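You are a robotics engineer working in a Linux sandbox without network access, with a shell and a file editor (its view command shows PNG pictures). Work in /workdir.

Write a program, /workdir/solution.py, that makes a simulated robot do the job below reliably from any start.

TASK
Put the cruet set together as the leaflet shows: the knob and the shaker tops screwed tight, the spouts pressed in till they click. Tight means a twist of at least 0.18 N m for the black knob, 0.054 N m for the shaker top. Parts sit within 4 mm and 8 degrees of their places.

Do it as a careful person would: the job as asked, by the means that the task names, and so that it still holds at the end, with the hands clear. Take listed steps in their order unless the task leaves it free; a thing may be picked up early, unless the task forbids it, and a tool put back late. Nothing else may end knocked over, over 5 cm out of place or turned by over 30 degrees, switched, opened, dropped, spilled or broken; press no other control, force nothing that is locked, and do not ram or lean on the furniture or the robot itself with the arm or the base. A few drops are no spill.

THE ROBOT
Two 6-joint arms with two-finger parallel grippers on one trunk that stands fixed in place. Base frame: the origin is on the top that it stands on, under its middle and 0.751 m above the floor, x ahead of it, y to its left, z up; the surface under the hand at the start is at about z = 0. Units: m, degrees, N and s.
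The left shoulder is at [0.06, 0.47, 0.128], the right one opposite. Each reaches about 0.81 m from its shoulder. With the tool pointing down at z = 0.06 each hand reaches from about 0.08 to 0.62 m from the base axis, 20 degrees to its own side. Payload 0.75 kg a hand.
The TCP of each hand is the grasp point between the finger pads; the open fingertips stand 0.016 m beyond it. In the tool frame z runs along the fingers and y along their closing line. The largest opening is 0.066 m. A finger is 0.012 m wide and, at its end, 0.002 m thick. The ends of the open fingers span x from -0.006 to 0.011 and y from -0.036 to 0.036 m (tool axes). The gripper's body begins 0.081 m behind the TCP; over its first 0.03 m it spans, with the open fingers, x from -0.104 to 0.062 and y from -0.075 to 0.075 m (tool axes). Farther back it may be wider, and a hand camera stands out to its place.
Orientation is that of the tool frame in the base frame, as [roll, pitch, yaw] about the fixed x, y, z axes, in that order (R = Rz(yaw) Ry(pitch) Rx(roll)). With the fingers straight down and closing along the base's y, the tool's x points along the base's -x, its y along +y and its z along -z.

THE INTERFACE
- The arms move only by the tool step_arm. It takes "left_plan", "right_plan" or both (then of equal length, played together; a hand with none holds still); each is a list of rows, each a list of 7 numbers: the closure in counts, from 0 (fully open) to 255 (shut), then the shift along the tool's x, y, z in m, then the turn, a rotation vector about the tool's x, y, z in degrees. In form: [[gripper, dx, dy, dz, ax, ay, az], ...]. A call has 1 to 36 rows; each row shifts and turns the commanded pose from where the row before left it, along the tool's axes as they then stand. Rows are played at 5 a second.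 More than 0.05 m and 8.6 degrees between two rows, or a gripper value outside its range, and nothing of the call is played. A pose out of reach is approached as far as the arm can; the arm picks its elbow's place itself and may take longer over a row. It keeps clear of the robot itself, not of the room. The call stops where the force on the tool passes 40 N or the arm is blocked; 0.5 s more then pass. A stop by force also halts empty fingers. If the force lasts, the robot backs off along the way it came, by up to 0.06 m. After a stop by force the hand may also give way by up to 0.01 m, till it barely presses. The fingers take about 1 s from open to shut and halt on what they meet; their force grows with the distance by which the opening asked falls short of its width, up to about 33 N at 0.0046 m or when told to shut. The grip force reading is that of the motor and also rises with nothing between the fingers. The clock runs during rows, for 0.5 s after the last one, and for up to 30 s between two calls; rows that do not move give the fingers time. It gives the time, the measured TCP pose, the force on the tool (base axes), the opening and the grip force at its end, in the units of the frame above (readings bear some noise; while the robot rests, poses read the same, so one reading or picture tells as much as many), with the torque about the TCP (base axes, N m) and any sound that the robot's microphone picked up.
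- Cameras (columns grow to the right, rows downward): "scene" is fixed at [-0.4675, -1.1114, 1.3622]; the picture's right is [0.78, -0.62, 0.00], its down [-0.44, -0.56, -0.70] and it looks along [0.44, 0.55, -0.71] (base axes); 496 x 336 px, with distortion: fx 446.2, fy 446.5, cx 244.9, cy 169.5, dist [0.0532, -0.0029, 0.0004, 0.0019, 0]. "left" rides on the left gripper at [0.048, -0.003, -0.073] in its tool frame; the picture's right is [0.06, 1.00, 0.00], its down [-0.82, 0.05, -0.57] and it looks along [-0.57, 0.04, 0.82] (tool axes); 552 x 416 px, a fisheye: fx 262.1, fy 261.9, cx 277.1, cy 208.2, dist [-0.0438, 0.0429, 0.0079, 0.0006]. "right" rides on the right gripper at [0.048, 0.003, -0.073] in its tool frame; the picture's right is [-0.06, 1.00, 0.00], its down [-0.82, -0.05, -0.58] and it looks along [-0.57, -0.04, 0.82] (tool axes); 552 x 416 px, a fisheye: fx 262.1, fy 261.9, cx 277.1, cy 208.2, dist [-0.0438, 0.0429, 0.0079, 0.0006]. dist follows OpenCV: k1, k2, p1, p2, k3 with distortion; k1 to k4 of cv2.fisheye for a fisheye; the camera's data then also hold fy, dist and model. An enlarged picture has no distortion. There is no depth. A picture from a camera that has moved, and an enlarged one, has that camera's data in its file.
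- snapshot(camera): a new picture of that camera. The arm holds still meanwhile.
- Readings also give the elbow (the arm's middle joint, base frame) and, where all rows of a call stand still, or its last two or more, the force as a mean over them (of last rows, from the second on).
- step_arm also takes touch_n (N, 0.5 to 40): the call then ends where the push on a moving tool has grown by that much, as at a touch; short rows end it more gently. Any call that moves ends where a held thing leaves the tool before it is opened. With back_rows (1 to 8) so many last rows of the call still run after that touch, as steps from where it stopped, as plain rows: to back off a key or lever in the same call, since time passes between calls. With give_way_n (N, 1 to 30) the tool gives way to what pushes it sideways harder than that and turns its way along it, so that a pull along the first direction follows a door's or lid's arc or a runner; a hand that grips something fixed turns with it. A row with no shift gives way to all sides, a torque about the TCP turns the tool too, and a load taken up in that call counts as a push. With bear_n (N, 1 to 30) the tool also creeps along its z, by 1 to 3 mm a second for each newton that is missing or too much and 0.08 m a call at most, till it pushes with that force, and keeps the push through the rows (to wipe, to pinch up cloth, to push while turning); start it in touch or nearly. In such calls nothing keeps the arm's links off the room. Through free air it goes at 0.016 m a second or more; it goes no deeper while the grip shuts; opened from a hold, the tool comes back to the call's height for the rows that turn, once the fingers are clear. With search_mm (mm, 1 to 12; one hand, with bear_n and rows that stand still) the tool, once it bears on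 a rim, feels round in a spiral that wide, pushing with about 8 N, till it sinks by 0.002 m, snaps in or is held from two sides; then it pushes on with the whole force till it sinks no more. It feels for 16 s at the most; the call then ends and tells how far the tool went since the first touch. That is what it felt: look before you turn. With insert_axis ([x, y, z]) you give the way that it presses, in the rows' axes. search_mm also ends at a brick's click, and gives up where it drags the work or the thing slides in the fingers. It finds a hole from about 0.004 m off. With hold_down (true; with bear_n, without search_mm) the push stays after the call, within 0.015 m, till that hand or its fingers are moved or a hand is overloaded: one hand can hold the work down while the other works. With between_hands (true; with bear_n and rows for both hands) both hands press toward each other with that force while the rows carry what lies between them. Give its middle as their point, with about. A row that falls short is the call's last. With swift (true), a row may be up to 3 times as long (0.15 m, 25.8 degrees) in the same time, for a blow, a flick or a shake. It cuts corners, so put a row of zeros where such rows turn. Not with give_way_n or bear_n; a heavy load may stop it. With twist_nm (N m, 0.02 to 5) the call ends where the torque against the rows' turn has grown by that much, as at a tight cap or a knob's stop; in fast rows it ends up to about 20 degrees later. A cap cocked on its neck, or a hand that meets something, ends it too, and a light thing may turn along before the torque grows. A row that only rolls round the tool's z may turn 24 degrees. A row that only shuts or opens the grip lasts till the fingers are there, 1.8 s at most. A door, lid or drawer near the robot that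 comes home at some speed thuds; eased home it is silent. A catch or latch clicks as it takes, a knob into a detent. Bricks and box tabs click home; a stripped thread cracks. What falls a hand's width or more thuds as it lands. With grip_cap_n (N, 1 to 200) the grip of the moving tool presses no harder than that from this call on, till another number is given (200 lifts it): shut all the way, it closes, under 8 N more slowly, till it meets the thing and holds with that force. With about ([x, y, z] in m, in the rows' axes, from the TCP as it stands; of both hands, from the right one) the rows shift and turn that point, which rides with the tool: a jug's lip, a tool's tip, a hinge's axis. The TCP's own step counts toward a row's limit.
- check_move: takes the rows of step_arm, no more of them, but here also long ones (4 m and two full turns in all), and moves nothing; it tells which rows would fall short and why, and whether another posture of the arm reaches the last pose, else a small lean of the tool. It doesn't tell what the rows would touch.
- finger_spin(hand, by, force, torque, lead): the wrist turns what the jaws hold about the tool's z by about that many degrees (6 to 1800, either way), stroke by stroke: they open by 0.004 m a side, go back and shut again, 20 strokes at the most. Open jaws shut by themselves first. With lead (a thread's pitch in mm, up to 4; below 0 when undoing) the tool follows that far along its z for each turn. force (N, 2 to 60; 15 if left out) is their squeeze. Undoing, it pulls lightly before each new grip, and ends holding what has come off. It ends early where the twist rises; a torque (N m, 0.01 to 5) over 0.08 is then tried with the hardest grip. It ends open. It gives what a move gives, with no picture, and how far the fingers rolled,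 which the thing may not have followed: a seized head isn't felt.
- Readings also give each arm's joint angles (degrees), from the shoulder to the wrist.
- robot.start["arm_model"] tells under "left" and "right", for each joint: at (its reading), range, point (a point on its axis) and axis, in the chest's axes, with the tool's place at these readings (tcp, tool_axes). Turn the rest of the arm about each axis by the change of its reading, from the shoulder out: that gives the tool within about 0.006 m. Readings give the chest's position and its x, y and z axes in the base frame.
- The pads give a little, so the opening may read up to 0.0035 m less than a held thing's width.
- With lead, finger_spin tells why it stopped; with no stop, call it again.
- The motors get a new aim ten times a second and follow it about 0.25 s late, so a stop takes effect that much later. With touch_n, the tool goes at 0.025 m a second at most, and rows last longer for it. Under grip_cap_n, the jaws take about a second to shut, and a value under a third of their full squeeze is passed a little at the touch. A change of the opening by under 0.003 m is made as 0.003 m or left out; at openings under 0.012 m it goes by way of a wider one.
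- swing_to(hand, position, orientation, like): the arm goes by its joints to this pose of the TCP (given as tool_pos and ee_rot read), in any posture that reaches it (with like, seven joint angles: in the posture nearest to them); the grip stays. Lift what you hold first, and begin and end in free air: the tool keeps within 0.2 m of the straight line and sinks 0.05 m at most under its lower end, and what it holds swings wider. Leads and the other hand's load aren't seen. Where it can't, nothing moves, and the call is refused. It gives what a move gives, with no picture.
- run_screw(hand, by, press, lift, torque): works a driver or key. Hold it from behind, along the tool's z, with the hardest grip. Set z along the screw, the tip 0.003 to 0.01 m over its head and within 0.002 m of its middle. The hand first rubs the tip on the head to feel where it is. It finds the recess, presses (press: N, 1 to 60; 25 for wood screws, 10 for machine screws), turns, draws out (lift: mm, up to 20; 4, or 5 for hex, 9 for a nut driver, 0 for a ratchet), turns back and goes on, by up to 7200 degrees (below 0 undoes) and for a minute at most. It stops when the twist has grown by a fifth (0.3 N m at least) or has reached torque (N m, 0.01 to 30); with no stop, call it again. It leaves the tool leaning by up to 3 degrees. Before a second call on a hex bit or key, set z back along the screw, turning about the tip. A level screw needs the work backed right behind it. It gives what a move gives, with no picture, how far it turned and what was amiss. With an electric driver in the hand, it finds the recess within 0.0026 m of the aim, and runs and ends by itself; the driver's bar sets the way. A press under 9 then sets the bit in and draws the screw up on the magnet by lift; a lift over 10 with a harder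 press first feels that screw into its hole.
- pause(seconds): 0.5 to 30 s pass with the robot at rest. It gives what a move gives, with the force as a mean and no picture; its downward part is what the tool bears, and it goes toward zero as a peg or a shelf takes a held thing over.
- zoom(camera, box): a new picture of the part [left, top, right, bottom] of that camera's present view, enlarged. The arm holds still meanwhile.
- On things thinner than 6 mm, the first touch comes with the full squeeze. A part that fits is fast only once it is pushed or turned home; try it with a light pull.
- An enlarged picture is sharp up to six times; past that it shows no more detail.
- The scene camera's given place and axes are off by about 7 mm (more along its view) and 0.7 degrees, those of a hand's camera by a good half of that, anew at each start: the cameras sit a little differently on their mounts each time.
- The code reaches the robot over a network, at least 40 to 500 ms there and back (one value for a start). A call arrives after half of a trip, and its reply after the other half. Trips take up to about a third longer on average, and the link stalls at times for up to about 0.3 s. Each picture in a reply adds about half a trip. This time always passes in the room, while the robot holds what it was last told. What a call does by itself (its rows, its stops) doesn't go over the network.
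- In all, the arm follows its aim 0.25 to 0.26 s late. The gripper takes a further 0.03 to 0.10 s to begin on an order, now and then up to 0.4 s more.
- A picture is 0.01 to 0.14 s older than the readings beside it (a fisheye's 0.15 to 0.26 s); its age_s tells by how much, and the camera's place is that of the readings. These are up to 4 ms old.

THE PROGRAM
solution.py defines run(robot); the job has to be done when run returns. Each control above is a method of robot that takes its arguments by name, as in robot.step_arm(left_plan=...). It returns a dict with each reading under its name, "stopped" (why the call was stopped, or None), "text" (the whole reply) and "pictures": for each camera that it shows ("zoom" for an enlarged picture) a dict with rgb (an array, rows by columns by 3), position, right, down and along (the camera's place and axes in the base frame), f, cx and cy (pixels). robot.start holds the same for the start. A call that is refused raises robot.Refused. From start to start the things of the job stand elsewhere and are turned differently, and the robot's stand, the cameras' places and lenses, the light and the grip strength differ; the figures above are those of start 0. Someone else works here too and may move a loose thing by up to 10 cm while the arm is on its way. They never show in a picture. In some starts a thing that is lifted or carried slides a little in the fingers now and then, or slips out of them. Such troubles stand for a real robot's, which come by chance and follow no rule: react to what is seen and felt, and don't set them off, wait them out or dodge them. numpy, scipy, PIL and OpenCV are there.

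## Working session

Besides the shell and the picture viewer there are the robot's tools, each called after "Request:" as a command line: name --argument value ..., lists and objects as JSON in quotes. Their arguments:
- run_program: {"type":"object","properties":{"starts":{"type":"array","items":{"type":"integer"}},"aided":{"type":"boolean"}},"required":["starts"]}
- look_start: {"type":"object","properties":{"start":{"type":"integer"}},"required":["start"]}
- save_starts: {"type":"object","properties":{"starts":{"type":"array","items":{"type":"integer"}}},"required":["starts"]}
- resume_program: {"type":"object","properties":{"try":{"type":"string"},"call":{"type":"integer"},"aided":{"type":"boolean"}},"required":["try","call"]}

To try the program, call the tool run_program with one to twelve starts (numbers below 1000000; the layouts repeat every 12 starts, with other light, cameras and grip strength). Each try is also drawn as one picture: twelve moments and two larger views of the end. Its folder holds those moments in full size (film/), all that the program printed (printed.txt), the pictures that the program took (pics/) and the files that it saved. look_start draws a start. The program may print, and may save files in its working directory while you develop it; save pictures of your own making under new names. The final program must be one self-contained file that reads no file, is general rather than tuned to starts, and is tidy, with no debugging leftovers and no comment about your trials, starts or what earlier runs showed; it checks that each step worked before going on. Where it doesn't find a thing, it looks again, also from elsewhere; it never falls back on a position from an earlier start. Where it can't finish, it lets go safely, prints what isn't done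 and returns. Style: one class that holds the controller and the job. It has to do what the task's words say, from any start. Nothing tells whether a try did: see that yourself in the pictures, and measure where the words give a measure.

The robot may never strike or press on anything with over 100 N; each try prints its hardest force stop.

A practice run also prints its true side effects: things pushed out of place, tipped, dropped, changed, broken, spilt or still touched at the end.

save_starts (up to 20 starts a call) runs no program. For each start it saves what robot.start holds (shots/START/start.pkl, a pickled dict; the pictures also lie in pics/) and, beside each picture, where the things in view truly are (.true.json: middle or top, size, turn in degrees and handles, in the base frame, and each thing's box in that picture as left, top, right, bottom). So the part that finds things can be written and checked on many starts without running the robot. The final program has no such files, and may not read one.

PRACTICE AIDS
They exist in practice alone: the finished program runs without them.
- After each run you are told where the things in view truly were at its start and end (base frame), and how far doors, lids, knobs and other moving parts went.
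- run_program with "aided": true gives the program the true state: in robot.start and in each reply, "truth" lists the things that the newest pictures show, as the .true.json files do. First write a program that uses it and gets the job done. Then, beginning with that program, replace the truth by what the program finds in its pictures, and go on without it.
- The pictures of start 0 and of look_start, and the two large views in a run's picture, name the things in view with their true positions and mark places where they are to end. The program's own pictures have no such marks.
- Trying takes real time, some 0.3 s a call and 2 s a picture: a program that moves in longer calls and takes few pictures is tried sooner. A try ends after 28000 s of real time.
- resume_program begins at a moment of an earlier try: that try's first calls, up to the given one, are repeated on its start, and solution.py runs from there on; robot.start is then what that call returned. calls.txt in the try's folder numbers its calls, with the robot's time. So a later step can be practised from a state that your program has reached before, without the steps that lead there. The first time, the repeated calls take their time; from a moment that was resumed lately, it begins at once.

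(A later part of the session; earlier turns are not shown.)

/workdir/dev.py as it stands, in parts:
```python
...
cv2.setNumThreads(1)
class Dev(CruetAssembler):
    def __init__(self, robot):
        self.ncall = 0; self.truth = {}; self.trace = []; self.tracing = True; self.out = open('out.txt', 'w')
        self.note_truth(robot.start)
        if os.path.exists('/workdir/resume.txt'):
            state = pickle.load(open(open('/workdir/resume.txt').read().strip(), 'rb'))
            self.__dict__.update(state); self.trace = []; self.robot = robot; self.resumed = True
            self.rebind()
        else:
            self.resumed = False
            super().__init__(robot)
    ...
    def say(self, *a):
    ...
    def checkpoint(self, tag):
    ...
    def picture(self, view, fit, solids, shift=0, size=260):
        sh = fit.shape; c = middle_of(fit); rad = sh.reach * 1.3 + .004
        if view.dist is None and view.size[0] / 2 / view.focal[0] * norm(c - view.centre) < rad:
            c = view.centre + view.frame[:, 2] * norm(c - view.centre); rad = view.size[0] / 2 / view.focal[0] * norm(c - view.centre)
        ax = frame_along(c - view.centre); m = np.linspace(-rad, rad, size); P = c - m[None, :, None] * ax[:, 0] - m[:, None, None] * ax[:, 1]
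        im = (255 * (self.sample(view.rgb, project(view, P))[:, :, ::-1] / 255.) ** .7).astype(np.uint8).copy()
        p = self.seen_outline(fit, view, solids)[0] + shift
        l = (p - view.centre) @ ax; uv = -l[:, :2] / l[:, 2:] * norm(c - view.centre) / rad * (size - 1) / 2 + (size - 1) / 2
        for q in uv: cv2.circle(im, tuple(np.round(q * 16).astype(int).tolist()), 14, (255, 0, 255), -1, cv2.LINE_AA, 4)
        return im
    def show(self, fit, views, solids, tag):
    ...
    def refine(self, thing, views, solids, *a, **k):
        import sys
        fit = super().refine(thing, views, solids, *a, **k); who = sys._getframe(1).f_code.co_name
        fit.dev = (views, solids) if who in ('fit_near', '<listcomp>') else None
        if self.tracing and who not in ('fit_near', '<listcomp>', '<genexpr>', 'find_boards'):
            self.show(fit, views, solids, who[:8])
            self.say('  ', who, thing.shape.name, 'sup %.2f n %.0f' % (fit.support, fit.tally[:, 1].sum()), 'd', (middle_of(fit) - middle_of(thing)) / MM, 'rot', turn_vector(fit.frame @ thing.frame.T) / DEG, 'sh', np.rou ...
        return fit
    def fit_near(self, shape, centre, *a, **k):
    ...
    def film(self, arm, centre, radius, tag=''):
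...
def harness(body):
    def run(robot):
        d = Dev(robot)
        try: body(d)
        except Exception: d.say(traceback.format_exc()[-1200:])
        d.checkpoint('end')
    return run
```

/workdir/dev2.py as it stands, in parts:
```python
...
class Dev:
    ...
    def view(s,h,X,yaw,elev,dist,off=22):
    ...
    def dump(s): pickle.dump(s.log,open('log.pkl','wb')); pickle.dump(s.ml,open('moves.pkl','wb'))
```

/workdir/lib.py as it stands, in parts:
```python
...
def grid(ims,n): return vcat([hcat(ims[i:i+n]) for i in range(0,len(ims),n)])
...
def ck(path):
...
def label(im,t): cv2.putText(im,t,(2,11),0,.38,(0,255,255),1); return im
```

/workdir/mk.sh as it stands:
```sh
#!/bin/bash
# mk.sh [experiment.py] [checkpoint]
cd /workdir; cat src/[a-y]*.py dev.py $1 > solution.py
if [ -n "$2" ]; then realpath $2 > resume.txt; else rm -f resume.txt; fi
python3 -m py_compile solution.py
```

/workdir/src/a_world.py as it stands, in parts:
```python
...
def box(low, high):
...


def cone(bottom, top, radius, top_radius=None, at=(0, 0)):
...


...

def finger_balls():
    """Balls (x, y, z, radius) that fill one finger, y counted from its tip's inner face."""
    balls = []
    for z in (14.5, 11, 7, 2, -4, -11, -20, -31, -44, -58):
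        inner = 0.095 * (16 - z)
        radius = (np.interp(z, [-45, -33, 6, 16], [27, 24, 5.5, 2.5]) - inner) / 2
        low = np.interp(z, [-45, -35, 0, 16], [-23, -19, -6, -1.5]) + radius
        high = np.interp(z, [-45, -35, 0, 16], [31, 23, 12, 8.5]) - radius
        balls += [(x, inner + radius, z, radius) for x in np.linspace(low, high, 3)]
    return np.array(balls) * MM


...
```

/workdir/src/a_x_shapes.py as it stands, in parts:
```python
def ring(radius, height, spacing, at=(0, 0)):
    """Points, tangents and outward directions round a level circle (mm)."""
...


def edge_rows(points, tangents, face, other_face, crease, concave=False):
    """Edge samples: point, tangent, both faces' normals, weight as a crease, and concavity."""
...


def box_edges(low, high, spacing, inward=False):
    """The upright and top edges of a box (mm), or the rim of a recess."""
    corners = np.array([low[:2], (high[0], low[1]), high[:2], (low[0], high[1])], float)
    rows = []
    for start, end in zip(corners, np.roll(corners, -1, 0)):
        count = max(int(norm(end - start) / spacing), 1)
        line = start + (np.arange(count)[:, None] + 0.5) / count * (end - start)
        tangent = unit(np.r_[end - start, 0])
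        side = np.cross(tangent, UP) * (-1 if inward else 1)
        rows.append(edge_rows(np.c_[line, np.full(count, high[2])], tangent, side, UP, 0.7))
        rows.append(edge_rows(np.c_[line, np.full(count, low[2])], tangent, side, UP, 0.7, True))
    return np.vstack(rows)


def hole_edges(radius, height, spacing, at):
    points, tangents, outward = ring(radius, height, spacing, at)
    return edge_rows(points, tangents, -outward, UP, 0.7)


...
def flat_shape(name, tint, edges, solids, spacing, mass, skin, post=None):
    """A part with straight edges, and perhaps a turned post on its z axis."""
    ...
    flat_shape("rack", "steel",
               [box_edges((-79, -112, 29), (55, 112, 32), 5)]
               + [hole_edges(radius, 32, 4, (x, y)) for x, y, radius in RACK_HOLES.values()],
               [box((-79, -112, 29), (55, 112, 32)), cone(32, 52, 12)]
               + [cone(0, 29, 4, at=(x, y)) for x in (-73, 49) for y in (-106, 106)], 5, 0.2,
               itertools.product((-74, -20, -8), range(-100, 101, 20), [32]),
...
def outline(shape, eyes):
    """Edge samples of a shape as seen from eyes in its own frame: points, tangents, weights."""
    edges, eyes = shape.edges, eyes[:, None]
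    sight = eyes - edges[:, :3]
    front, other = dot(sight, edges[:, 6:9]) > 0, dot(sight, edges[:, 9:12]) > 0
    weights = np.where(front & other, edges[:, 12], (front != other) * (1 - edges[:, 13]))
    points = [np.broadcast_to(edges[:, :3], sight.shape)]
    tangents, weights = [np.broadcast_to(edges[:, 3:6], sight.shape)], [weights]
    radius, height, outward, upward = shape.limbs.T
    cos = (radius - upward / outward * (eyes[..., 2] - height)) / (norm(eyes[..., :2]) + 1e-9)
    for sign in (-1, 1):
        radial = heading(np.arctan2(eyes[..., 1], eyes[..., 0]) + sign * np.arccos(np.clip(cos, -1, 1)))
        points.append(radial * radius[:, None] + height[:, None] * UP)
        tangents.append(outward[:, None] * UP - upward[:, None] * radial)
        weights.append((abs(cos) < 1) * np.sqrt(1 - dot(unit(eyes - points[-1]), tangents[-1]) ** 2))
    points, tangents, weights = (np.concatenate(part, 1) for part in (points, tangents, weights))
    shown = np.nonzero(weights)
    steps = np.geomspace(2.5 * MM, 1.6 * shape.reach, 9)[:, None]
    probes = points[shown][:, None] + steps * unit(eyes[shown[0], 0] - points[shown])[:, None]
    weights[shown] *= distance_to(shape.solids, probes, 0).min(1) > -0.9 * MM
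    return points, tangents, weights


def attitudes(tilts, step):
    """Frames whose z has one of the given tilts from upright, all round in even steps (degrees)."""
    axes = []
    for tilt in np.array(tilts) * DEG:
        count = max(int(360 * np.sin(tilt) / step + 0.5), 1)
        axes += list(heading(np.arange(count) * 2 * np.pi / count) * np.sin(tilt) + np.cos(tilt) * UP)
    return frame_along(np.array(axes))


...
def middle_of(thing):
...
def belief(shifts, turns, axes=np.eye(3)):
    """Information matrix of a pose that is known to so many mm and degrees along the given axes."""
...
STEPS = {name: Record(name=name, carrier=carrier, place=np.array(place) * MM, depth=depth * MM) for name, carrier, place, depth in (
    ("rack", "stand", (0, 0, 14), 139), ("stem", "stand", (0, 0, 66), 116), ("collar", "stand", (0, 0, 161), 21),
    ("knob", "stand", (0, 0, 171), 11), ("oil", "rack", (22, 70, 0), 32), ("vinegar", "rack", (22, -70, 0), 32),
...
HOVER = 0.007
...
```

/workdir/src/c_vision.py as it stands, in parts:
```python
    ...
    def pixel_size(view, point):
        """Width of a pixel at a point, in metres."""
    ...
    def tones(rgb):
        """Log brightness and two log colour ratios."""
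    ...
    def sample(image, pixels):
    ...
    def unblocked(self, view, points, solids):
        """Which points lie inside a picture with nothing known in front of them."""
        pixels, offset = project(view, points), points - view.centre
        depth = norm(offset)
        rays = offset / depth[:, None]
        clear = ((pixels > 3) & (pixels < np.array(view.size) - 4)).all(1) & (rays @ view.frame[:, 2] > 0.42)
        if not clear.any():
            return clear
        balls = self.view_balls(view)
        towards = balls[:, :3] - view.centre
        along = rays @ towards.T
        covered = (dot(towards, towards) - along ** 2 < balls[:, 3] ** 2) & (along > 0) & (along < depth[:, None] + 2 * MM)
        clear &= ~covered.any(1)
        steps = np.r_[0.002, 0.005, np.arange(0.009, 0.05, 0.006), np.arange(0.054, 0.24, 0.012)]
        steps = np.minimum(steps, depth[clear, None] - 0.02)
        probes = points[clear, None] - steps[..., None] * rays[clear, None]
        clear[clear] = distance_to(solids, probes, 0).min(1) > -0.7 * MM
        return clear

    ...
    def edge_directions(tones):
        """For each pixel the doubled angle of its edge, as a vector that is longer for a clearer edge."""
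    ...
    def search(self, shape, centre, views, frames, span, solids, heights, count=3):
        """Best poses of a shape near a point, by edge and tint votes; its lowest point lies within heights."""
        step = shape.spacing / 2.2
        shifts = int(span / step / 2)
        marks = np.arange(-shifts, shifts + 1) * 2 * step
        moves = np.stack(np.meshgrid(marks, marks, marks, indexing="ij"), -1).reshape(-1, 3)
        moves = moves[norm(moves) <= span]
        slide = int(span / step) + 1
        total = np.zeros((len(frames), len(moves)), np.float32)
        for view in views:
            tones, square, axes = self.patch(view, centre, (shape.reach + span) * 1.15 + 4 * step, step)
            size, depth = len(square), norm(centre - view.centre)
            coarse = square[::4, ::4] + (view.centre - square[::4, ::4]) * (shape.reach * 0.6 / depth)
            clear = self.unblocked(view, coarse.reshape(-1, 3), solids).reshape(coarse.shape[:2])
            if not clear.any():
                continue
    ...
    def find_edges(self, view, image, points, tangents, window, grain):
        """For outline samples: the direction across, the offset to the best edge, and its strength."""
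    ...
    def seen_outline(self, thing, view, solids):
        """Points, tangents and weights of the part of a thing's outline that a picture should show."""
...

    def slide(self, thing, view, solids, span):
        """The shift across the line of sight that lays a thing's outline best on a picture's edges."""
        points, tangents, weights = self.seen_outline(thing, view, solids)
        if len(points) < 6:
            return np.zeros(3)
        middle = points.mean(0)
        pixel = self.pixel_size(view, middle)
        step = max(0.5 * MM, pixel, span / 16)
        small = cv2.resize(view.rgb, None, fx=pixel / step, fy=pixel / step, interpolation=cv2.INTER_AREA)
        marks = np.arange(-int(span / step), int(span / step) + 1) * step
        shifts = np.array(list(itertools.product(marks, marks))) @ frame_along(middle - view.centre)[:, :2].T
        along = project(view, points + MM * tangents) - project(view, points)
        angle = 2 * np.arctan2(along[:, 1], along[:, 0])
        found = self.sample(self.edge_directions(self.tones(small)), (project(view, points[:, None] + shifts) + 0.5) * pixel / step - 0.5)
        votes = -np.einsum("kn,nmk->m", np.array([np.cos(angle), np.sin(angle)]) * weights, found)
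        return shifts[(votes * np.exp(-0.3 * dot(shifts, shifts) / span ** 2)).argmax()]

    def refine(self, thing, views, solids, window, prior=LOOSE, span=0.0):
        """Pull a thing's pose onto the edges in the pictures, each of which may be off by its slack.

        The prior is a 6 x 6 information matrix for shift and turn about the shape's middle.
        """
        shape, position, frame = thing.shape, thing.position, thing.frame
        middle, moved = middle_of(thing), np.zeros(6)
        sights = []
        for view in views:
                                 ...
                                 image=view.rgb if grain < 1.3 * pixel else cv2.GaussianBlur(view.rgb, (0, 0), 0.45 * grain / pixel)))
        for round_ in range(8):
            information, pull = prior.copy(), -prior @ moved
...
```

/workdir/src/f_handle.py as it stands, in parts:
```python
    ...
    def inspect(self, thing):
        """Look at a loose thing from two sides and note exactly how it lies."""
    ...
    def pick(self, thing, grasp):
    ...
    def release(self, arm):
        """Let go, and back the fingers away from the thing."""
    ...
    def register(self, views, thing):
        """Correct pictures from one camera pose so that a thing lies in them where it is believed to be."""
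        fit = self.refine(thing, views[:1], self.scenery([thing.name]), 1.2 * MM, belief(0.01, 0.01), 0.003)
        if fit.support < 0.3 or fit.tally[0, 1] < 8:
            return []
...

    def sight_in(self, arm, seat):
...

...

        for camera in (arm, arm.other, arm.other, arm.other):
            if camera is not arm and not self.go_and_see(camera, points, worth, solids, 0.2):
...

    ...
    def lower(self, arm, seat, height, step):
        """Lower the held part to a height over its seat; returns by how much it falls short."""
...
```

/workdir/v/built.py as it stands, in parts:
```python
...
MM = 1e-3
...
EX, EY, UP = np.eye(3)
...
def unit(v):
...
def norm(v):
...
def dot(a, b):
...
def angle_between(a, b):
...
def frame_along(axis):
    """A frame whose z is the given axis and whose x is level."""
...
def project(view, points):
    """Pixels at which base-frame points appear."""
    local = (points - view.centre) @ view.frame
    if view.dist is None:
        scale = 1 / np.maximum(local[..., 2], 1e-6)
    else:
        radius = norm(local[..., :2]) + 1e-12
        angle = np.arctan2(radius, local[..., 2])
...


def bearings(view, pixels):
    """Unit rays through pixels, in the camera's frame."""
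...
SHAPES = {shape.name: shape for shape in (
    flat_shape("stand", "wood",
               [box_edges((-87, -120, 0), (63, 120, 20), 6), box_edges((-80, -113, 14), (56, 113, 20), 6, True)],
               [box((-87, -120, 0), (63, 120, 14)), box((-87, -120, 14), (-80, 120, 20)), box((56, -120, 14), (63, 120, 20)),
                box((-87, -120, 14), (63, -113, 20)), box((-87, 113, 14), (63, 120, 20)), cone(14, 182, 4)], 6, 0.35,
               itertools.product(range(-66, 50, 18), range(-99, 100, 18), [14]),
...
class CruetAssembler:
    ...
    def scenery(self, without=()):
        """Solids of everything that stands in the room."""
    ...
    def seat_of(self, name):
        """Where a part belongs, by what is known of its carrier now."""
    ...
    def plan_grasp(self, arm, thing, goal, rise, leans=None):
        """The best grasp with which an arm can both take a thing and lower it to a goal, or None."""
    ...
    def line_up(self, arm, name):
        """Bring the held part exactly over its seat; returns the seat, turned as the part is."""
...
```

View /workdir/v/m.png

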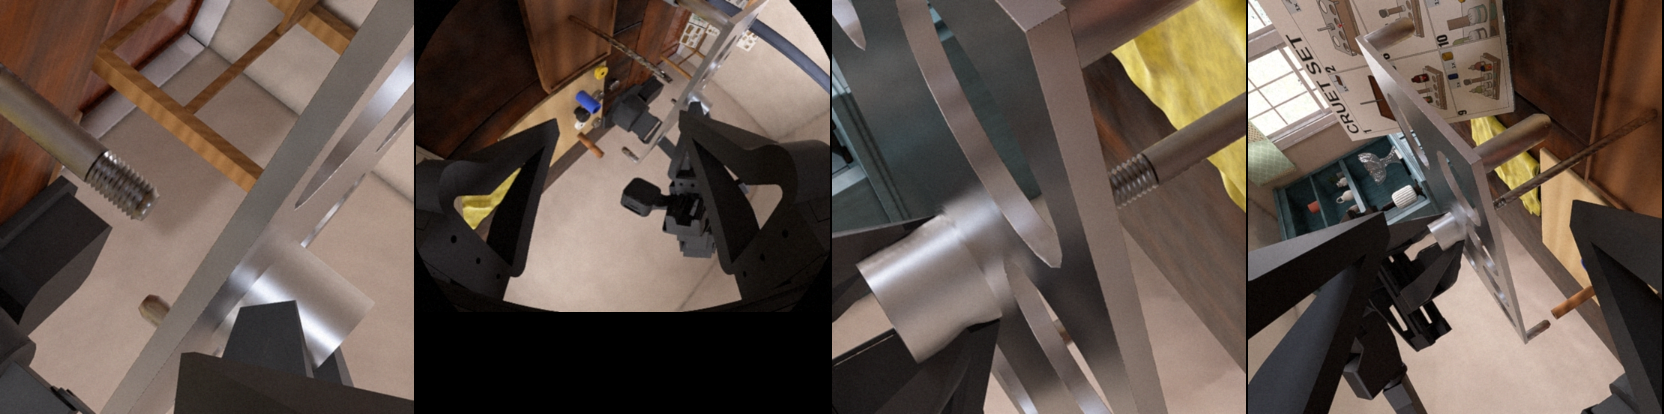

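```bash
cd /workdir; python3 - <<'E'
p='/workdir/dev.py'; s=open(p).read()
old=s[s.index("        if view.dist is None and view.size[0]"):s.index("        ax = frame_along(c - view.centre); m = np.linspace(-rad")]
s=s.replace(old,'''        if view.dist is None:
            rays = bearings(view, np.array([[276., 276], [276, 0], [0, 276], [276, 552], [552, 276]])) @ view.frame.T; r2 = np.tan(angle_between(rays[1:], rays[0]).mean()) * norm(c - view.centre)
            if r2 < rad: c = view.centre + rays[0] * norm(c - view.centre); rad = r2
''')
s=s.replace("            self.show(fit, views, solids, who[:8])\n            self.say('  ', who, thing.shape.name,","            self.show(fit, views, solids, who[:8])\n            if self.keep: self.kept.append((self.ncall, who, thing.shape.name, thing.position, thing.frame, [Record(**vars(v)) for v in views], solids, a))\n            self.say('  ', who, thing.shape.name,")
s=s.replace("class Dev(CruetAssembler):\n","class Dev(CruetAssembler):\n    keep = True; kept = []\n")
s=s.replace("        d.checkpoint('end')","        d.checkpoint('end')\n        if d.keep: pickle.dump(d.kept, open('kept.pkl', 'wb'))")
open(p,'w').write(s)
E
cat > x3.py <<'E'
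def body(d):
    L, R = d.arms
    seat = d.line_up(L, 'rack'); c = seat.position + seat.depth * UP + .035 * UP
    d.film(R, c, .035, 'hover')
run = harness(body)
E
./mk.sh x3.py runs/016_start0/ck_0074_rack_held.pkl
```

```text
(no output)
```

Request:
resume_program --try "016_start0" --call 74

```text
start 0: the program ran to its end; ended at 154 s after 14 calls; force stops 0; side effects: cruet gallery is still touched; picture: runs/017_start0/film.png
truly, at the start (base frame, m): cruet stand middle [0.282, 0.007, 0.091], turned -92.0 degrees; holed rack middle [0.376, 0.29, 0.036], turned -90.0 degrees; wooden stem middle [0.274, 0.39, 0.058], turned -90.0 degrees; white collar middle [0.269, 0.325, 0.015], turned -90.0 degrees; oil bottle middle [0.419, -0.165, 0.064], turned 56.0 degrees; vinegar bottle middle [0.437, -0.453, 0.022], turned -177.0 degrees; salt caster middle [0.339, -0.18, 0.044], turned -75.0 degrees; pepper caster middle [0.324, -0.256, 0.044], turned 153.0 degrees; sugar caster middle [0.12, -0.344, 0.018], turned -87.0 degrees; mustard pot middle [0.49, -0.246, 0.018], turned -88.0 degrees; blue liner middle [0.257, 0.211, 0.037], turned 113.0 degrees; mustard lid middle [0.205, 0.168, 0.018], turned -93.0 degrees; mustard dipper middle [0.219, -0.34, 0.05], turned -90.0 degrees; black knob middle [0.269, 0.26, 0.027], turned -90.0 degrees; pouring spout middle [0.285, -0.339, 0.022], turned -114.0 degrees; pouring spout middle [0.251, -0.241, 0.022], turned 102.0 degrees
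truly, at the end (base frame, m): cruet stand middle [0.256, 0.009, 0.091], turned -90.0 degrees; holed rack middle [0.257, 0.009, 0.184], turned -90.0 degrees; wooden stem middle [0.274, 0.39, 0.058], turned -90.0 degrees; white collar middle [0.269, 0.325, 0.015], turned -90.0 degrees; oil bottle middle [0.419, -0.165, 0.064], turned 56.0 degrees; vinegar bottle middle [0.437, -0.453, 0.022], turned -177.0 degrees; salt caster middle [0.339, -0.18, 0.044], turned -75.0 degrees; pepper caster middle [0.324, -0.256, 0.044], turned 153.0 degrees; sugar caster middle [0.12, -0.344, 0.018], turned -87.0 degrees; mustard pot middle [0.49, -0.246, 0.018], turned -88.0 degrees; blue liner middle [0.257, 0.211, 0.037], turned 113.0 degrees; mustard lid middle [0.205, 0.168, 0.018], turned -93.0 degrees; black knob middle [0.269, 0.26, 0.027], turned -90.0 degrees; pouring spout middle [0.285, -0.339, 0.022], turned -114.0 degrees; pouring spout middle [0.251, -0.241, 0.022], turned 102.0 degrees; shaker top middle [0.209, 0.39, 0.019], turned -90.0 degrees
```

```bash
cd /workdir; cat runs/017_start0/out.txt; cat > t_k.py <<'E'
from lib import *
exec(open('dev.py').read())
def load(run):
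    j=ck(sorted(glob.glob(f'runs/{run}/ck_*end.pkl'))[-1]); K=pickle.load(open(f'runs/{run}/kept.pkl','rb')); return j,K
def thing(k): return Record(shape=SHAPES[k[2]],position=k[3],frame=k[4],name=k[2])
def pic(j,v,f,solids,shift=0,size=400): return Dev.picture(j,v,f,solids,shift,size)
if __name__=='__main__':
    j,K=load(sys.argv[1]); ims=[]
    for k in K:
        if k[1] in sys.argv[2:]:
            f=j.refine(thing(k),k[5],k[6],*k[7]); ims+=[label(pic(j,v,f,k[6],s),'%d %s %.2f'%(k[0],k[1],t[0]/(t[1]+1e-9))) for v,s,t in zip(k[5],f.shifts,f.tally)]
    cv2.imwrite('v/m.png',grid(ims,4))
E
python3 t_k.py 017_start0 register sight_in
```

```text
[76 136s cpu1]    check_grip rack sup 0.78 n 185 d [-0.22 -0.05 -0.46] rot [0.08 0.17 0.04] sh [0.1] sd [0.36 0.39 0.43]
[78 138s cpu1]    register stand sup 0.10 n 48 d [ 0.  0. -0.] rot [ 0. -0. -0.] sh [2.1] sd [0.01 0.01 0.01]
[81 142s cpu1]    register stand sup 0.57 n 41 d [ 0.  0. -0.] rot [-0.  0.  0.] sh [1.5] sd [0.01 0.01 0.01]
[81 142s cpu1]    sight_in rack sup 0.57 n 365 d [ 1.55 -2.43  0.99] rot [-0.4  -0.33  0.11] sh [0.2 0.2] sd [1.02 0.84 0.16]
[84 149s cpu1]    register stand sup 0.57 n 38 d [-0.  0. -0.] rot [-0. -0.  0.] sh [2.4] sd [0.01 0.01 0.01]
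[84 149s cpu1]    sight_in rack sup 0.63 n 853 d [-0.46 -1.19  0.49] rot [-0.34 -0.42 -0.2 ] sh [0.3 0.  0.2 0.1] sd [0.24 0.23 0.09]
[87 153s cpu1]   steer 3 [0.11 0.14 1.13]
```

View /workdir/v/m.png

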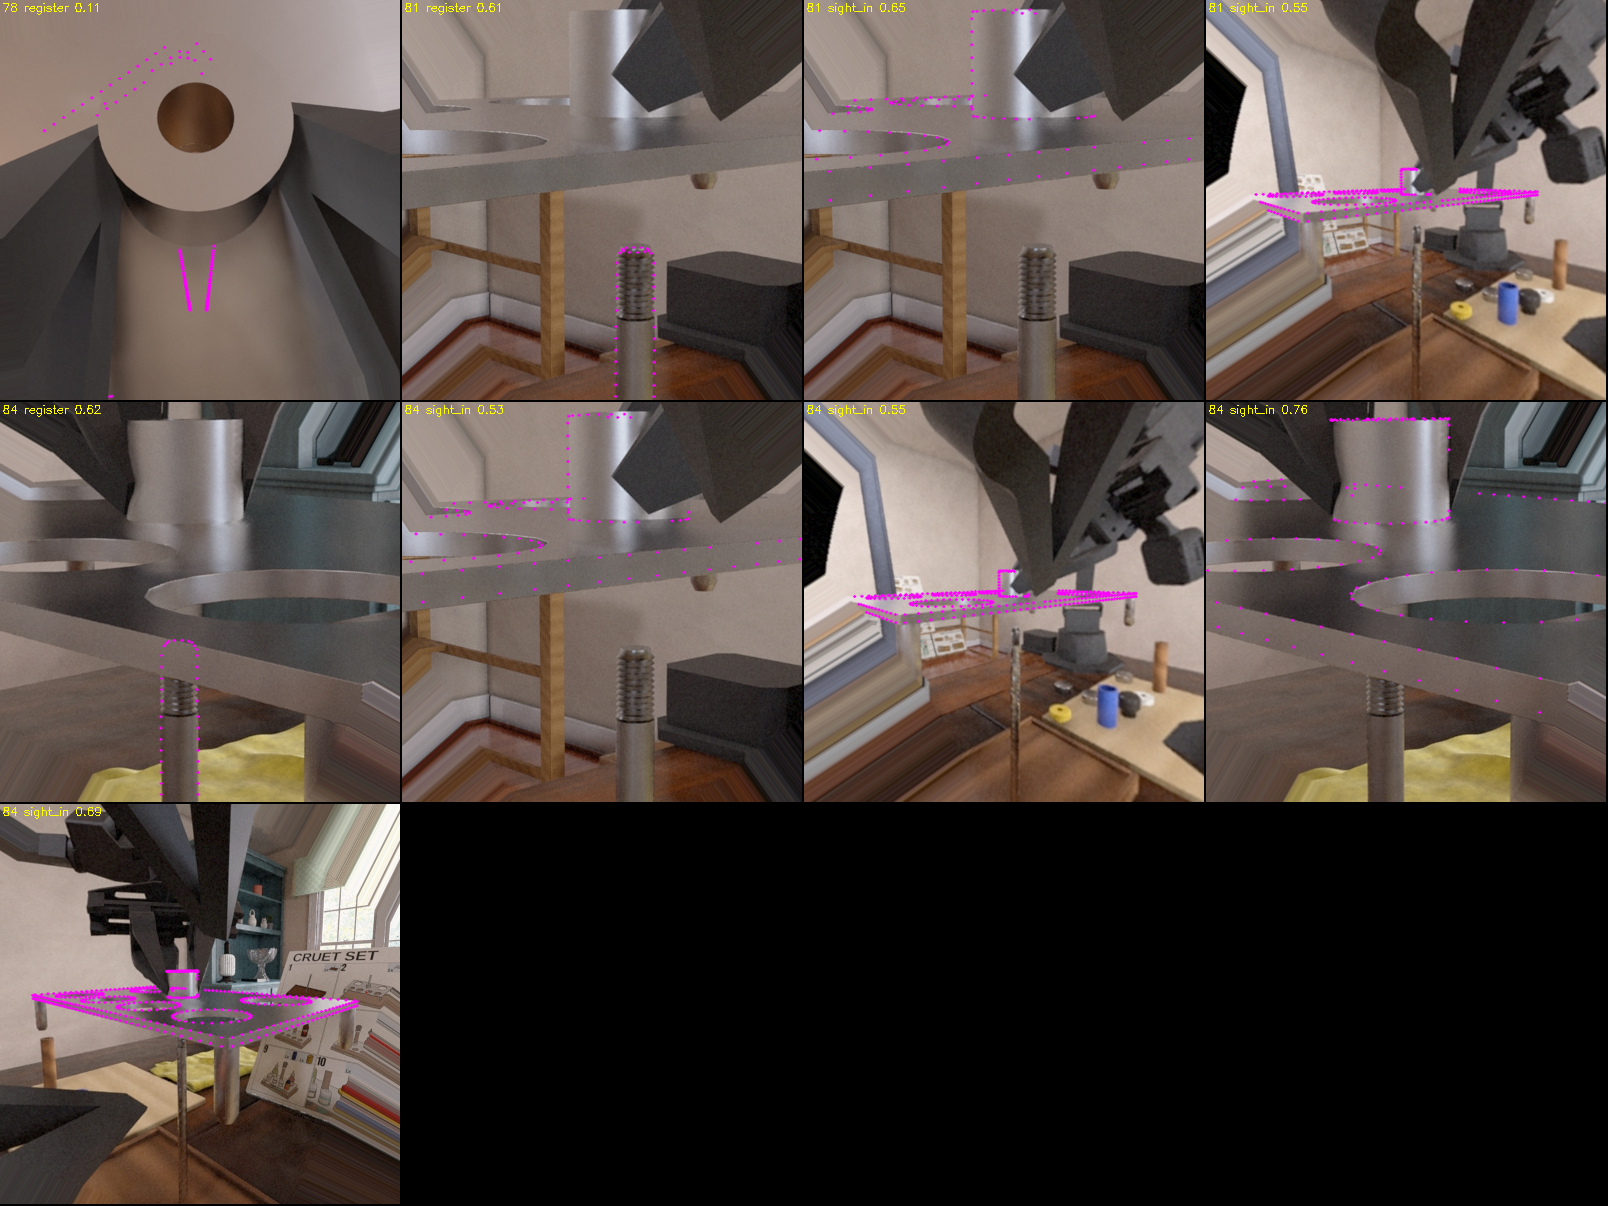

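```bash
cd /workdir; python3 - <<'E'
p='src/a_world.py'; s=open(p).read()
s=s.replace('''def finger_balls():''','''def hidden_by(solids, eyes, points):
    """Which lines of sight from points to eyes pass through a solid, a little under its skin."""
    skin, hidden = 0.7 * MM, np.zeros(len(points), bool)
    sights = eyes - points
    halves = solids[:, 12:15] + solids[:, 15:].max(1)[:, None] * [1, 1, 0] - skin
    offsets = solids[:, None, :3] - points
    share = np.clip(dot(offsets, sights) / dot(sights, sights), 0, 1)
    near = norm(offsets - share[..., None] * sights) < norm(halves)[:, None]
    for k in np.flatnonzero(near.any(1)):
        tried, frame = np.flatnonzero(near[k] & ~hidden), solids[k, 3:12].reshape(3, 3)
        start, way = -offsets[k, tried] @ frame, sights[tried] @ frame + 1e-12
        bounds = np.sort([(-halves[k] - start) / way, (halves[k] - start) / way], 0)
        enter, leave = np.maximum(bounds[0].max(1), 0), np.minimum(bounds[1].min(1), 1)
        hit = enter < leave
        if solids[k, 15:].any():
            closest = np.clip(-dot(start[:, :2], way[:, :2]) / dot(way[:, :2], way[:, :2]), enter, leave)
            probes = start + np.array([enter, closest, leave])[..., None] * way
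            radius = np.interp(probes[..., 2], solids[k, 14] * np.array([-1, 1]), solids[k, 15:])
            hit &= (norm(probes[..., :2]) < radius - skin).any(0)
        hidden[tried] = hit
    return hidden


def finger_balls():''')
open(p,'w').write(s)

p='src/c_vision.py'; s=open(p).read()
old=s[s.index("        steps = np.r_[0.002, 0.005"):s.index("        return clear\n\n    def patch")]
s=s.replace(old,"        clear[clear] = ~hidden_by(solids, view.centre, points[clear])\n")
open(p,'w').write(s)

p='src/a_x_shapes.py'; s=open(p).read()
old=s[s.index("    steps = np.geomspace"):s.index("    return points, tangents, weights")]
s=s.replace(old,"    weights[shown] *= ~hidden_by(shape.solids[shape.solids[:, 15] > 0], eyes[shown[0], 0], points[shown])\n")
s=s.replace('''def box_edges(low, high, spacing, inward=False):
    """The upright and top edges of a box (mm), or the rim of a recess."""''','''def box_edges(low, high, spacing, inward=False, standing=True):
    """The top and bottom edges of a box (mm), or those of a recess."""''')
s=s.replace("tangent, side, UP, 0.7, True))","tangent, side, UP if standing else -UP, 0.7, standing))")
s=s.replace('''def hole_edges(radius, height, spacing, at):
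    points, tangents, outward = ring(radius, height, spacing, at)
    return edge_rows(points, tangents, -outward, UP, 0.7)
''','''def hole_edges(radius, bottom, top, spacing, at):
    """Both rims of a hole in a plate that is seen from above."""
    points, tangents, outward = ring(radius, top, spacing, at)
    return np.vstack([edge_rows(points, tangents, -outward, UP, 0.7),
                      edge_rows(points - (top - bottom) * UP, tangents, -outward, UP, 0.7, True)])
''')
s=s.replace('''[box_edges((-79, -112, 29), (55, 112, 32), 5)]
               + [hole_edges(radius, 32, 4, (x, y))''','''[box_edges((-79, -112, 28), (55, 112, 32), 5, standing=False)]
               + [hole_edges(radius, 28, 32, 4, (x, y))''')
s=s.replace("box((-79, -112, 29), (55, 112, 32))","box((-79, -112, 28), (55, 112, 32))").replace("cone(0, 29, 4,","cone(0, 28, 4,")
open(p,'w').write(s)
E
cat > t_dim.py <<'E'
from t_k import *
def dimfit(j,build,d,sets,its=5,sd=1.):
    d=dict(d); keys=list(d); d0=dict(d)
    for it in range(its):
        sh=build(d); shs=[build({**d,k:d[k]+.003}) for k in keys]; H=np.eye(len(keys))/sd**2; g=np.array([d0[k]-d[k] for k in keys])/sd**2; sup=[]
        for S in sets:
            S.t.shape=sh
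            f=j.refine(S.t,S.views,S.solids,1.2e-3,belief(5,2),.003 if it==0 else 0); S.t.position,S.t.frame=f.position,f.frame; sup.append(f.support)
            n=6+3*len(S.views); A=np.zeros((len(keys)+n,)*2); b=np.zeros(len(keys)+n); K=len(keys)
            A[K:K+6,K:K+6]+=belief(5,2)
            for i,(v,s) in enumerate(zip(S.views,f.shifts)):
                eye=((v.centre-f.position-s)@f.frame)[None]; p,t,w=(a[0] for a in outline(sh,eye)); P=f.position+p@f.frame.T
                ok=w>0; ok[ok]=j.unblocked(v,P[ok],S.solids); o=K+6+3*i; A[o:o+3,o:o+3]+=np.eye(3)/v.slack**2; b[o:o+3]-=s/v.slack**2
                if ok.sum()<4: continue
                px=j.pixel_size(v,P[ok].mean(0)); gr=max(.7*px,.15e-3); R=max(.6e-3,1.5*gr)
                ac,off,st=j.find_edges(v,cv2.GaussianBlur(v.rgb,(0,0),max(.45*gr/px,.3)),P[ok]+s,t[ok]@f.frame.T,R,gr)
                J=np.zeros((ok.sum(),len(b)))
                for k,u in enumerate(shs):
                    q=outline(u,eye)[0][0]
                    if q.shape==p.shape: J[:,k]=dot((q-p)[ok]@f.frame.T,ac)/.003
                J[:,K:K+6]=np.hstack([ac,np.cross(P[ok]-middle_of(f),ac)]); J[:,o:o+3]=ac
                W=w[ok]*st*np.exp(-.5*(off/R)**2)/(.2e-3+gr)**2; A+=J.T*W@J; b+=J.T@(W*off)
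            I=np.linalg.inv(A[K:,K:]); H+=A[:K,:K]-A[:K,K:]@I@A[K:,:K]; g+=b[:K]-A[:K,K:]@I@b[K:]
        st=np.linalg.solve(H,g)
        for k,x in zip(keys,st): d[k]+=x
    print('sup',np.array(sup),' '.join('%s=%.2f(%.2f)'%(k,d[k],e) for k,e in zip(keys,np.sqrt(np.diag(np.linalg.inv(H))))))
    return d
if __name__=='__main__':
    j,K=load('017_start0'); j2=ck(glob.glob('runs/015_start9/ck_*shots.pkl')[0])
    def build(d):
        holes=[(d['bx'],s*d['by'],d['br']) for s in(1,-1)]+[(d['sx'],s*y,d['sr']) for s in (1,-1) for y in (d['y1'],d['y2'])]
        return flat_shape('rack','steel',[box_edges((d['x0'],-112,d['z0']),(d['x1'],112,32),5.1,standing=False)]+[hole_edges(r,d['z0'],32,4,(x,y)) for x,y,r in holes],[box((-79,-112,28),(55,112,32)),cone(32,52,12)],5,.2,[(0,0,32)],post=[(20,32),(d['r'],32),(d['r'],d['h']),(d['b'],d['h']),(d['b'],48)])
    d=dict(x0=-79,x1=55,z0=28,bx=22,by=70,br=22.8,sx=-50,y1=26,y2=78,sr=18.8,r=12,h=52,b=4.7)
    V=[v for n,v in j2.shots if n=='rack']
    for v in V: v.slack=1e-3
    dimfit(j2,build,d,[Record(t=j2.things['rack'],views=V,solids=j2.scenery(['rack']))])
    S=[Record(t=thing(k),views=k[5],solids=k[6]) for k in (K[0],K[-1])]
    dimfit(j,build,d,S)
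    ims=[pic(j2,v,j2.things['rack'],j2.scenery(['rack']),s) for v,s in zip(V,j2.refine(j2.things['rack'],V,j2.scenery(['rack']),1e-3).shifts)]
    cv2.imwrite('v/m.png',grid(ims,4))
E
python3 t_dim.py
```

```text
sup [0.77] x0=-79.17(0.13) x1=55.27(0.12) z0=28.04(0.05) bx=22.05(0.10) by=69.94(0.08) br=22.89(0.05) sx=-50.08(0.11) y1=26.02(0.10) y2=77.93(0.10) sr=18.94(0.04) r=12.01(0.06) h=52.11(0.07) b=4.66(0.10)
sup [0.8  0.66] x0=-79.05(0.22) x1=54.76(0.22) z0=28.10(0.05) bx=21.88(0.15) by=69.70(0.15) br=22.92(0.08) sx=-49.91(0.16) y1=26.02(0.11) y2=78.02(0.22) sr=18.74(0.07) r=12.00(0.08) h=52.03(0.06) b=4.50(0.16)
```

View /workdir/v/m.png

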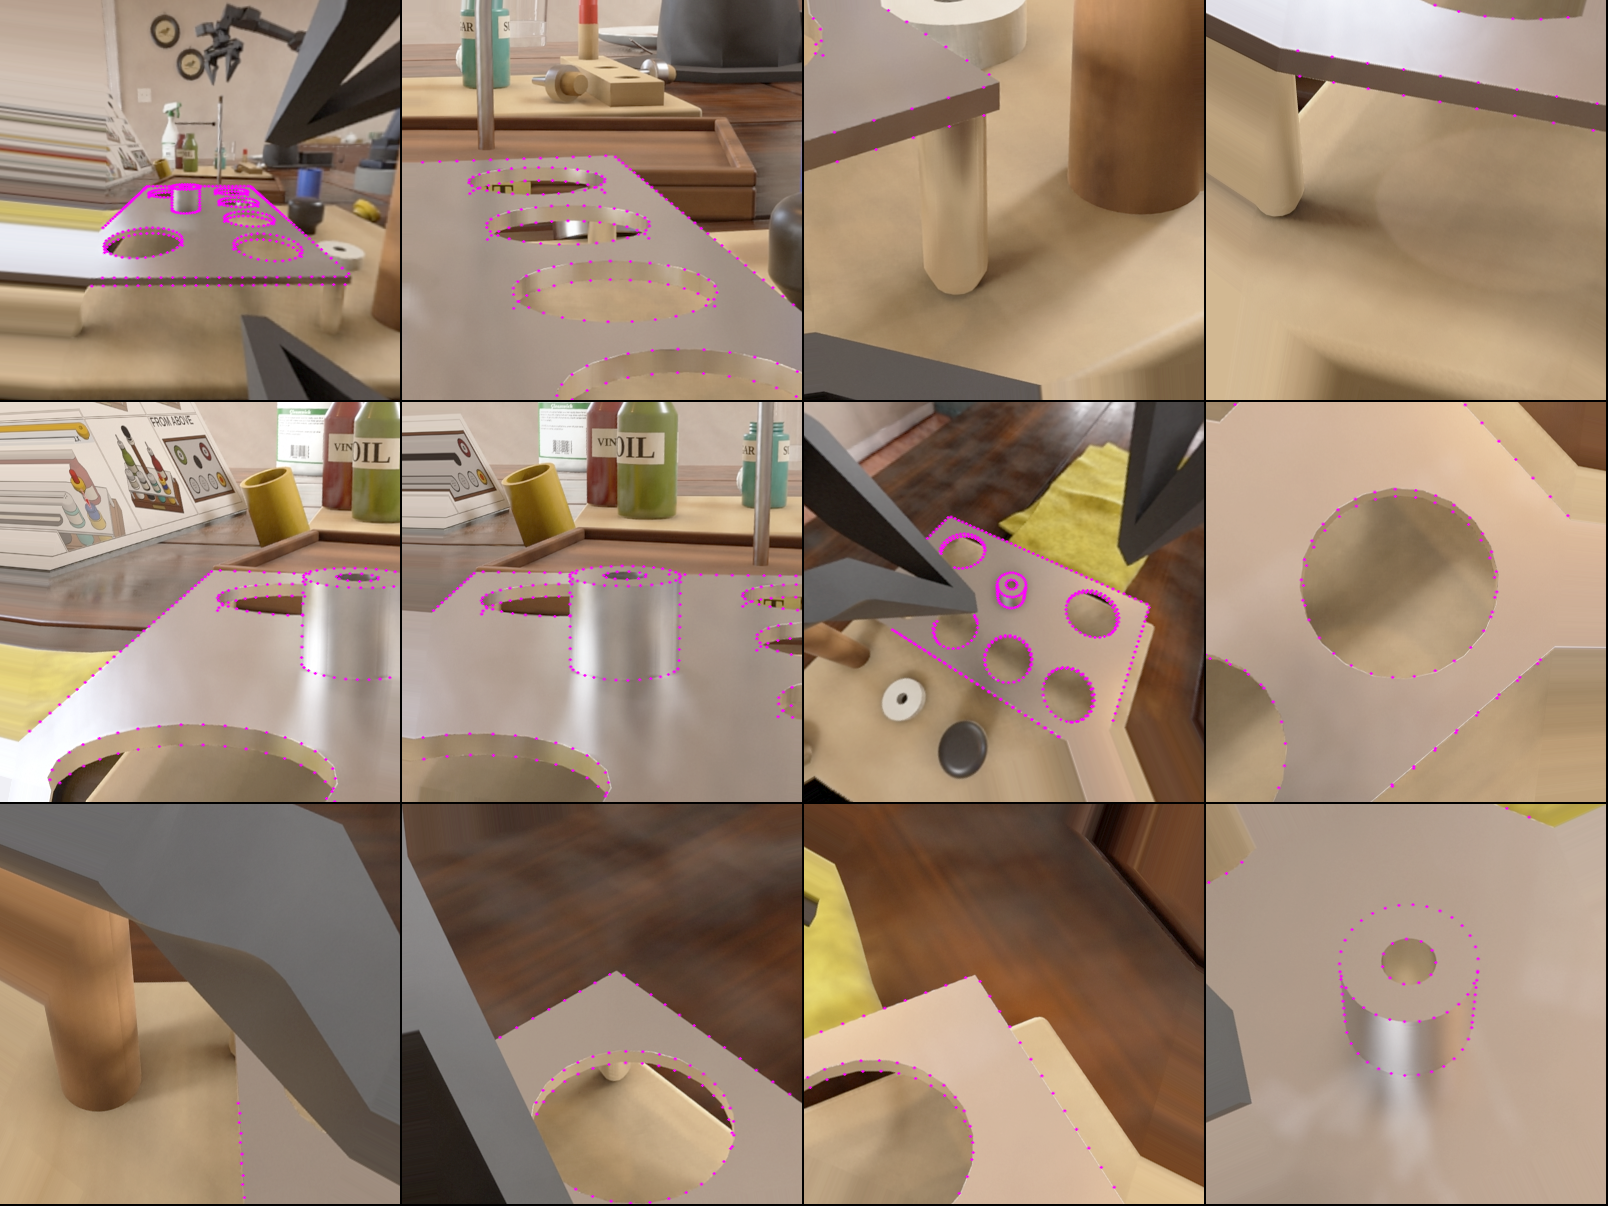

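```bash
cd /workdir; python3 - <<'E'
p='src/c_vision.py'; s=open(p).read()
old=s[s.index("    def slide(self"):s.index("    def refine(self")]
new='''    def edge_votes(self, thing, view, solids, span):
        """How well a thing's outline lies on a picture's edges for a square of shifts across the line of sight."""
        points, tangents, weights = self.seen_outline(thing, view, solids)
        if len(points) < 6:
            return np.zeros((1, 1), np.float32), np.zeros((1, 1, 3)), np.eye(3)[:, :2]
        middle = points.mean(0)
        pixel, axes = self.pixel_size(view, middle), frame_along(middle - view.centre)[:, :2]
        step = max(0.5 * MM, pixel, span / 16)
        marks = np.arange(-int(span / step), int(span / step) + 1) * step
        shifts = marks[:, None, None] * axes[:, 0] + marks[:, None] * axes[:, 1]
        small = cv2.resize(view.rgb, None, fx=pixel / step, fy=pixel / step, interpolation=cv2.INTER_AREA)
        pixels = (project(view, points[:, None] + shifts.reshape(-1, 3)) + 0.5) * pixel / step - 0.5
        along = project(view, points + MM * tangents) - project(view, points)
        angle = 2 * np.arctan2(along[:, 1], along[:, 0])
        votes = -np.einsum("kn,nmk->m", np.array([np.cos(angle), np.sin(angle)]) * weights,
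                           self.sample(self.edge_directions(self.tones(small)), pixels))
        return np.float32(np.maximum(votes, 0)).reshape(shifts.shape[:2]), shifts, axes / step

    def slide(self, thing, views, solids, span, prior):
        """The shift of a thing, and a further one for each picture, that lay its outline best on their edges."""
        moves = ball_grid(span, max(0.5 * MM, span / 10))
        total, found = np.zeros(len(moves)), []
        for view in views:
            votes, shifts, axes = self.edge_votes(thing, view, solids, span + 3 * view.slack)
            loose = cv2.dilate(votes, np.ones((3, 3)), iterations=int(1.5 * view.slack * norm(axes[:, 0])))
            total += loose[tuple(np.clip(np.rint(moves @ axes).astype(int) + len(votes) // 2, 0, len(votes) - 1).T)]
            found.append((votes, shifts, unit(axes.T)))
        move = moves[((total + 1) * np.exp(-0.02 * dot(moves @ prior[:3, :3], moves))).argmax()]
        extras = []
        for view, (votes, shifts, axes) in zip(views, found):
            rest = (shifts - move @ axes.T @ axes).reshape(-1, 3)
            best = ((votes.ravel() + 1) * np.exp(-0.05 * dot(rest, rest) / view.slack ** 2)).argmax()
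            extras.append(rest[best] * (votes.size > 1))
        return move, extras

'''
s=s.replace(old,new)
old=s[s.index("        shape, position, frame = thing.shape, thing.position, thing.frame"):s.index("        for round_ in range(8):")]
new='''        moved, shifts = np.zeros(6), np.zeros((len(views), 3))
        if span or max(view.slack for view in views) > MM:
            moved[:3], shifts = self.slide(thing, views, solids, span, prior)
        shape, frame, sights = thing.shape, thing.frame, []
        position, middle = thing.position + moved[:3], middle_of(thing) + moved[:3]
        for view, shift in zip(views, shifts):
            pixel = self.pixel_size(view, middle)
            grain = max(0.7 * pixel, 0.25 * MM)
            sights.append(Record(view=view, grain=grain, shift=shift, image=view.rgb if grain < 1.3 * pixel
                                 else cv2.GaussianBlur(view.rgb, (0, 0), 0.45 * grain / pixel)))
'''
s=s.replace(old,new)
old=s[s.index("        shifts = int(span / step / 2)"):s.index("        slide = int(span / step) + 1")]
s=s.replace(old,"        moves = ball_grid(span, 2 * step)\n")
open(p,'w').write(s)
p='src/a_x_shapes.py'; s=open(p).read()
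s=s.replace('''def attitudes(tilts''','''def ball_grid(radius, step):
    marks = np.arange(-int(radius / step), int(radius / step) + 1) * step
    points = np.stack(np.meshgrid(marks, marks, marks, indexing="ij"), -1).reshape(-1, 3)
    return points[norm(points) <= radius]


def attitudes(tilts''')
s=s.replace('(0, 0, 14), 139)','(0, 0, 14), 140)')
open(p,'w').write(s)
p='src/f_handle.py'; s=open(p).read()
s=s.replace('''        fit = self.refine(thing, views[:1], self.scenery([thing.name]), 1.2 * MM, belief(0.01, 0.01), 0.003)
''','''        views[0].slack = 2.2 * MM
        fit = self.refine(thing, views[:1], self.scenery([thing.name]), 1.2 * MM, belief(0.01, 0.01))
''')
s=s.replace("        for camera in (arm, arm.other, arm.other, arm.other):","        for camera in [arm] * part.shape.turned + [arm.other] * 3:")
open(p,'w').write(s)
E
cat > x3.py <<'E'
def body(d):
    L, R = d.arms
    for n in ('rack', 'stem', 'collar'):
        t = d.things[n]
        if not L.held:
            d.inspect(t); seat = d.seat_of(n)
            d.pick(t, d.plan_grasp(L, t, seat, seat.depth + HOVER)); d.checkpoint(n + '_held')
        seat = d.line_up(L, n)
        c = seat.position + seat.depth * UP + (n == 'rack') * .035 * UP
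        d.film(R, c, .035, 'hover')
        for dz in (.004, .01, .018):
            short = d.lower(L, seat, seat.depth - dz, .003); d.film(R, c, .035, str(dz))
            if short > .004: return
        for h in np.arange(seat.depth - .04, 0, -.03):
            if d.lower(L, seat, h, .005) > .005: return
        d.lower(L, seat, -.001, .003); d.film(R, seat.position, .1, 'seated')
        d.release(L); t.position, t.frame = seat.position, seat.frame; d.checkpoint(n + '_done')
run = harness(body)
E
python3 t_k.py 017_start0 register sight_in; ./mk.sh x3.py runs/016_start0/ck_0074_rack_held.pkl
```

```text
(no output)
```

Request:
resume_program --try "016_start0" --call 74

```text
start 0: the program ran to its end; ended at 155 s after 15 calls; force stops 0; side effects: cruet gallery is still touched; picture: runs/018_start0/film.png
truly, at the start (base frame, m): cruet stand middle [0.282, 0.007, 0.091], turned -92.0 degrees; holed rack middle [0.376, 0.29, 0.036], turned -90.0 degrees; wooden stem middle [0.274, 0.39, 0.058], turned -90.0 degrees; white collar middle [0.269, 0.325, 0.015], turned -90.0 degrees; oil bottle middle [0.419, -0.165, 0.064], turned 56.0 degrees; vinegar bottle middle [0.437, -0.453, 0.022], turned -177.0 degrees; salt caster middle [0.339, -0.18, 0.044], turned -75.0 degrees; pepper caster middle [0.324, -0.256, 0.044], turned 153.0 degrees; sugar caster middle [0.12, -0.344, 0.018], turned -87.0 degrees; mustard pot middle [0.49, -0.246, 0.018], turned -88.0 degrees; blue liner middle [0.257, 0.211, 0.037], turned 113.0 degrees; mustard lid middle [0.205, 0.168, 0.018], turned -93.0 degrees; mustard dipper middle [0.219, -0.34, 0.05], turned -90.0 degrees; black knob middle [0.269, 0.26, 0.027], turned -90.0 degrees; pouring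 spout middle [0.285, -0.339, 0.022], turned -114.0 degrees; pouring spout middle [0.251, -0.241, 0.022], turned 102.0 degrees
truly, at the end (base frame, m): cruet stand middle [0.256, 0.009, 0.091], turned -90.0 degrees; holed rack middle [0.255, 0.008, 0.179], turned -89.0 degrees; wooden stem middle [0.274, 0.39, 0.058], turned -90.0 degrees; white collar middle [0.269, 0.325, 0.015], turned -90.0 degrees; oil bottle middle [0.419, -0.165, 0.064], turned 56.0 degrees; vinegar bottle middle [0.437, -0.453, 0.022], turned -177.0 degrees; salt caster middle [0.339, -0.18, 0.044], turned -75.0 degrees; pepper caster middle [0.324, -0.256, 0.044], turned 153.0 degrees; sugar caster middle [0.12, -0.344, 0.018], turned -87.0 degrees; mustard pot middle [0.49, -0.246, 0.018], turned -88.0 degrees; blue liner middle [0.257, 0.211, 0.037], turned 113.0 degrees; mustard lid middle [0.205, 0.168, 0.018], turned -93.0 degrees; black knob middle [0.269, 0.26, 0.027], turned -90.0 degrees; pouring spout middle [0.285, -0.339, 0.022], turned -114.0 degrees; pouring spout middle [0.251, -0.241, 0.022], turned 102.0 degrees; shaker top middle [0.209, 0.39, 0.019], turned -90.0 degrees
```

```bash
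cd /workdir; cat runs/018_start0/out.txt
```

```text
[76 136s cpu1]    check_grip rack sup 0.78 n 225 d [-0.23  0.04 -0.25] rot [0.07 0.09 0.02] sh [0.1] sd [0.36 0.39 0.42]
[80 142s cpu1]    register stand sup 0.58 n 39 d [ 0.  0. -0.] rot [-0.  0.  0.] sh [1.8] sd [0.01 0.01 0.01]
[80 142s cpu1]    sight_in rack sup 0.53 n 457 d [ 2.29 -1.04  1.23] rot [-0.31 -0.39 -0.88] sh [0.1 0.1] sd [0.92 0.75 0.16]
[83 149s cpu1]    register stand sup 0.69 n 27 d [-0.  0. -0.] rot [-0. -0.  0.] sh [2.1] sd [0.01 0.01 0.01]
[83 149s cpu1]    sight_in rack sup 0.51 n 1057 d [ 0.86 -0.19 -1.12] rot [-0.3  -0.36 -0.12] sh [0.  0.1 0.1 0.1] sd [0.24 0.24 0.09]
[84 151s cpu1]   steer 1 [-0.02  0.03 -0.21]
[86 153s cpu1]   lower to 136.0 short 1.6 off [-0.17 -0.32] F [-1.4, 2.9, 2.5]
[88 154s cpu1]   lower to 130.0 short 7.6 off [-0.29 -0.58] F [-0.3, 3.4, 5.7]
```

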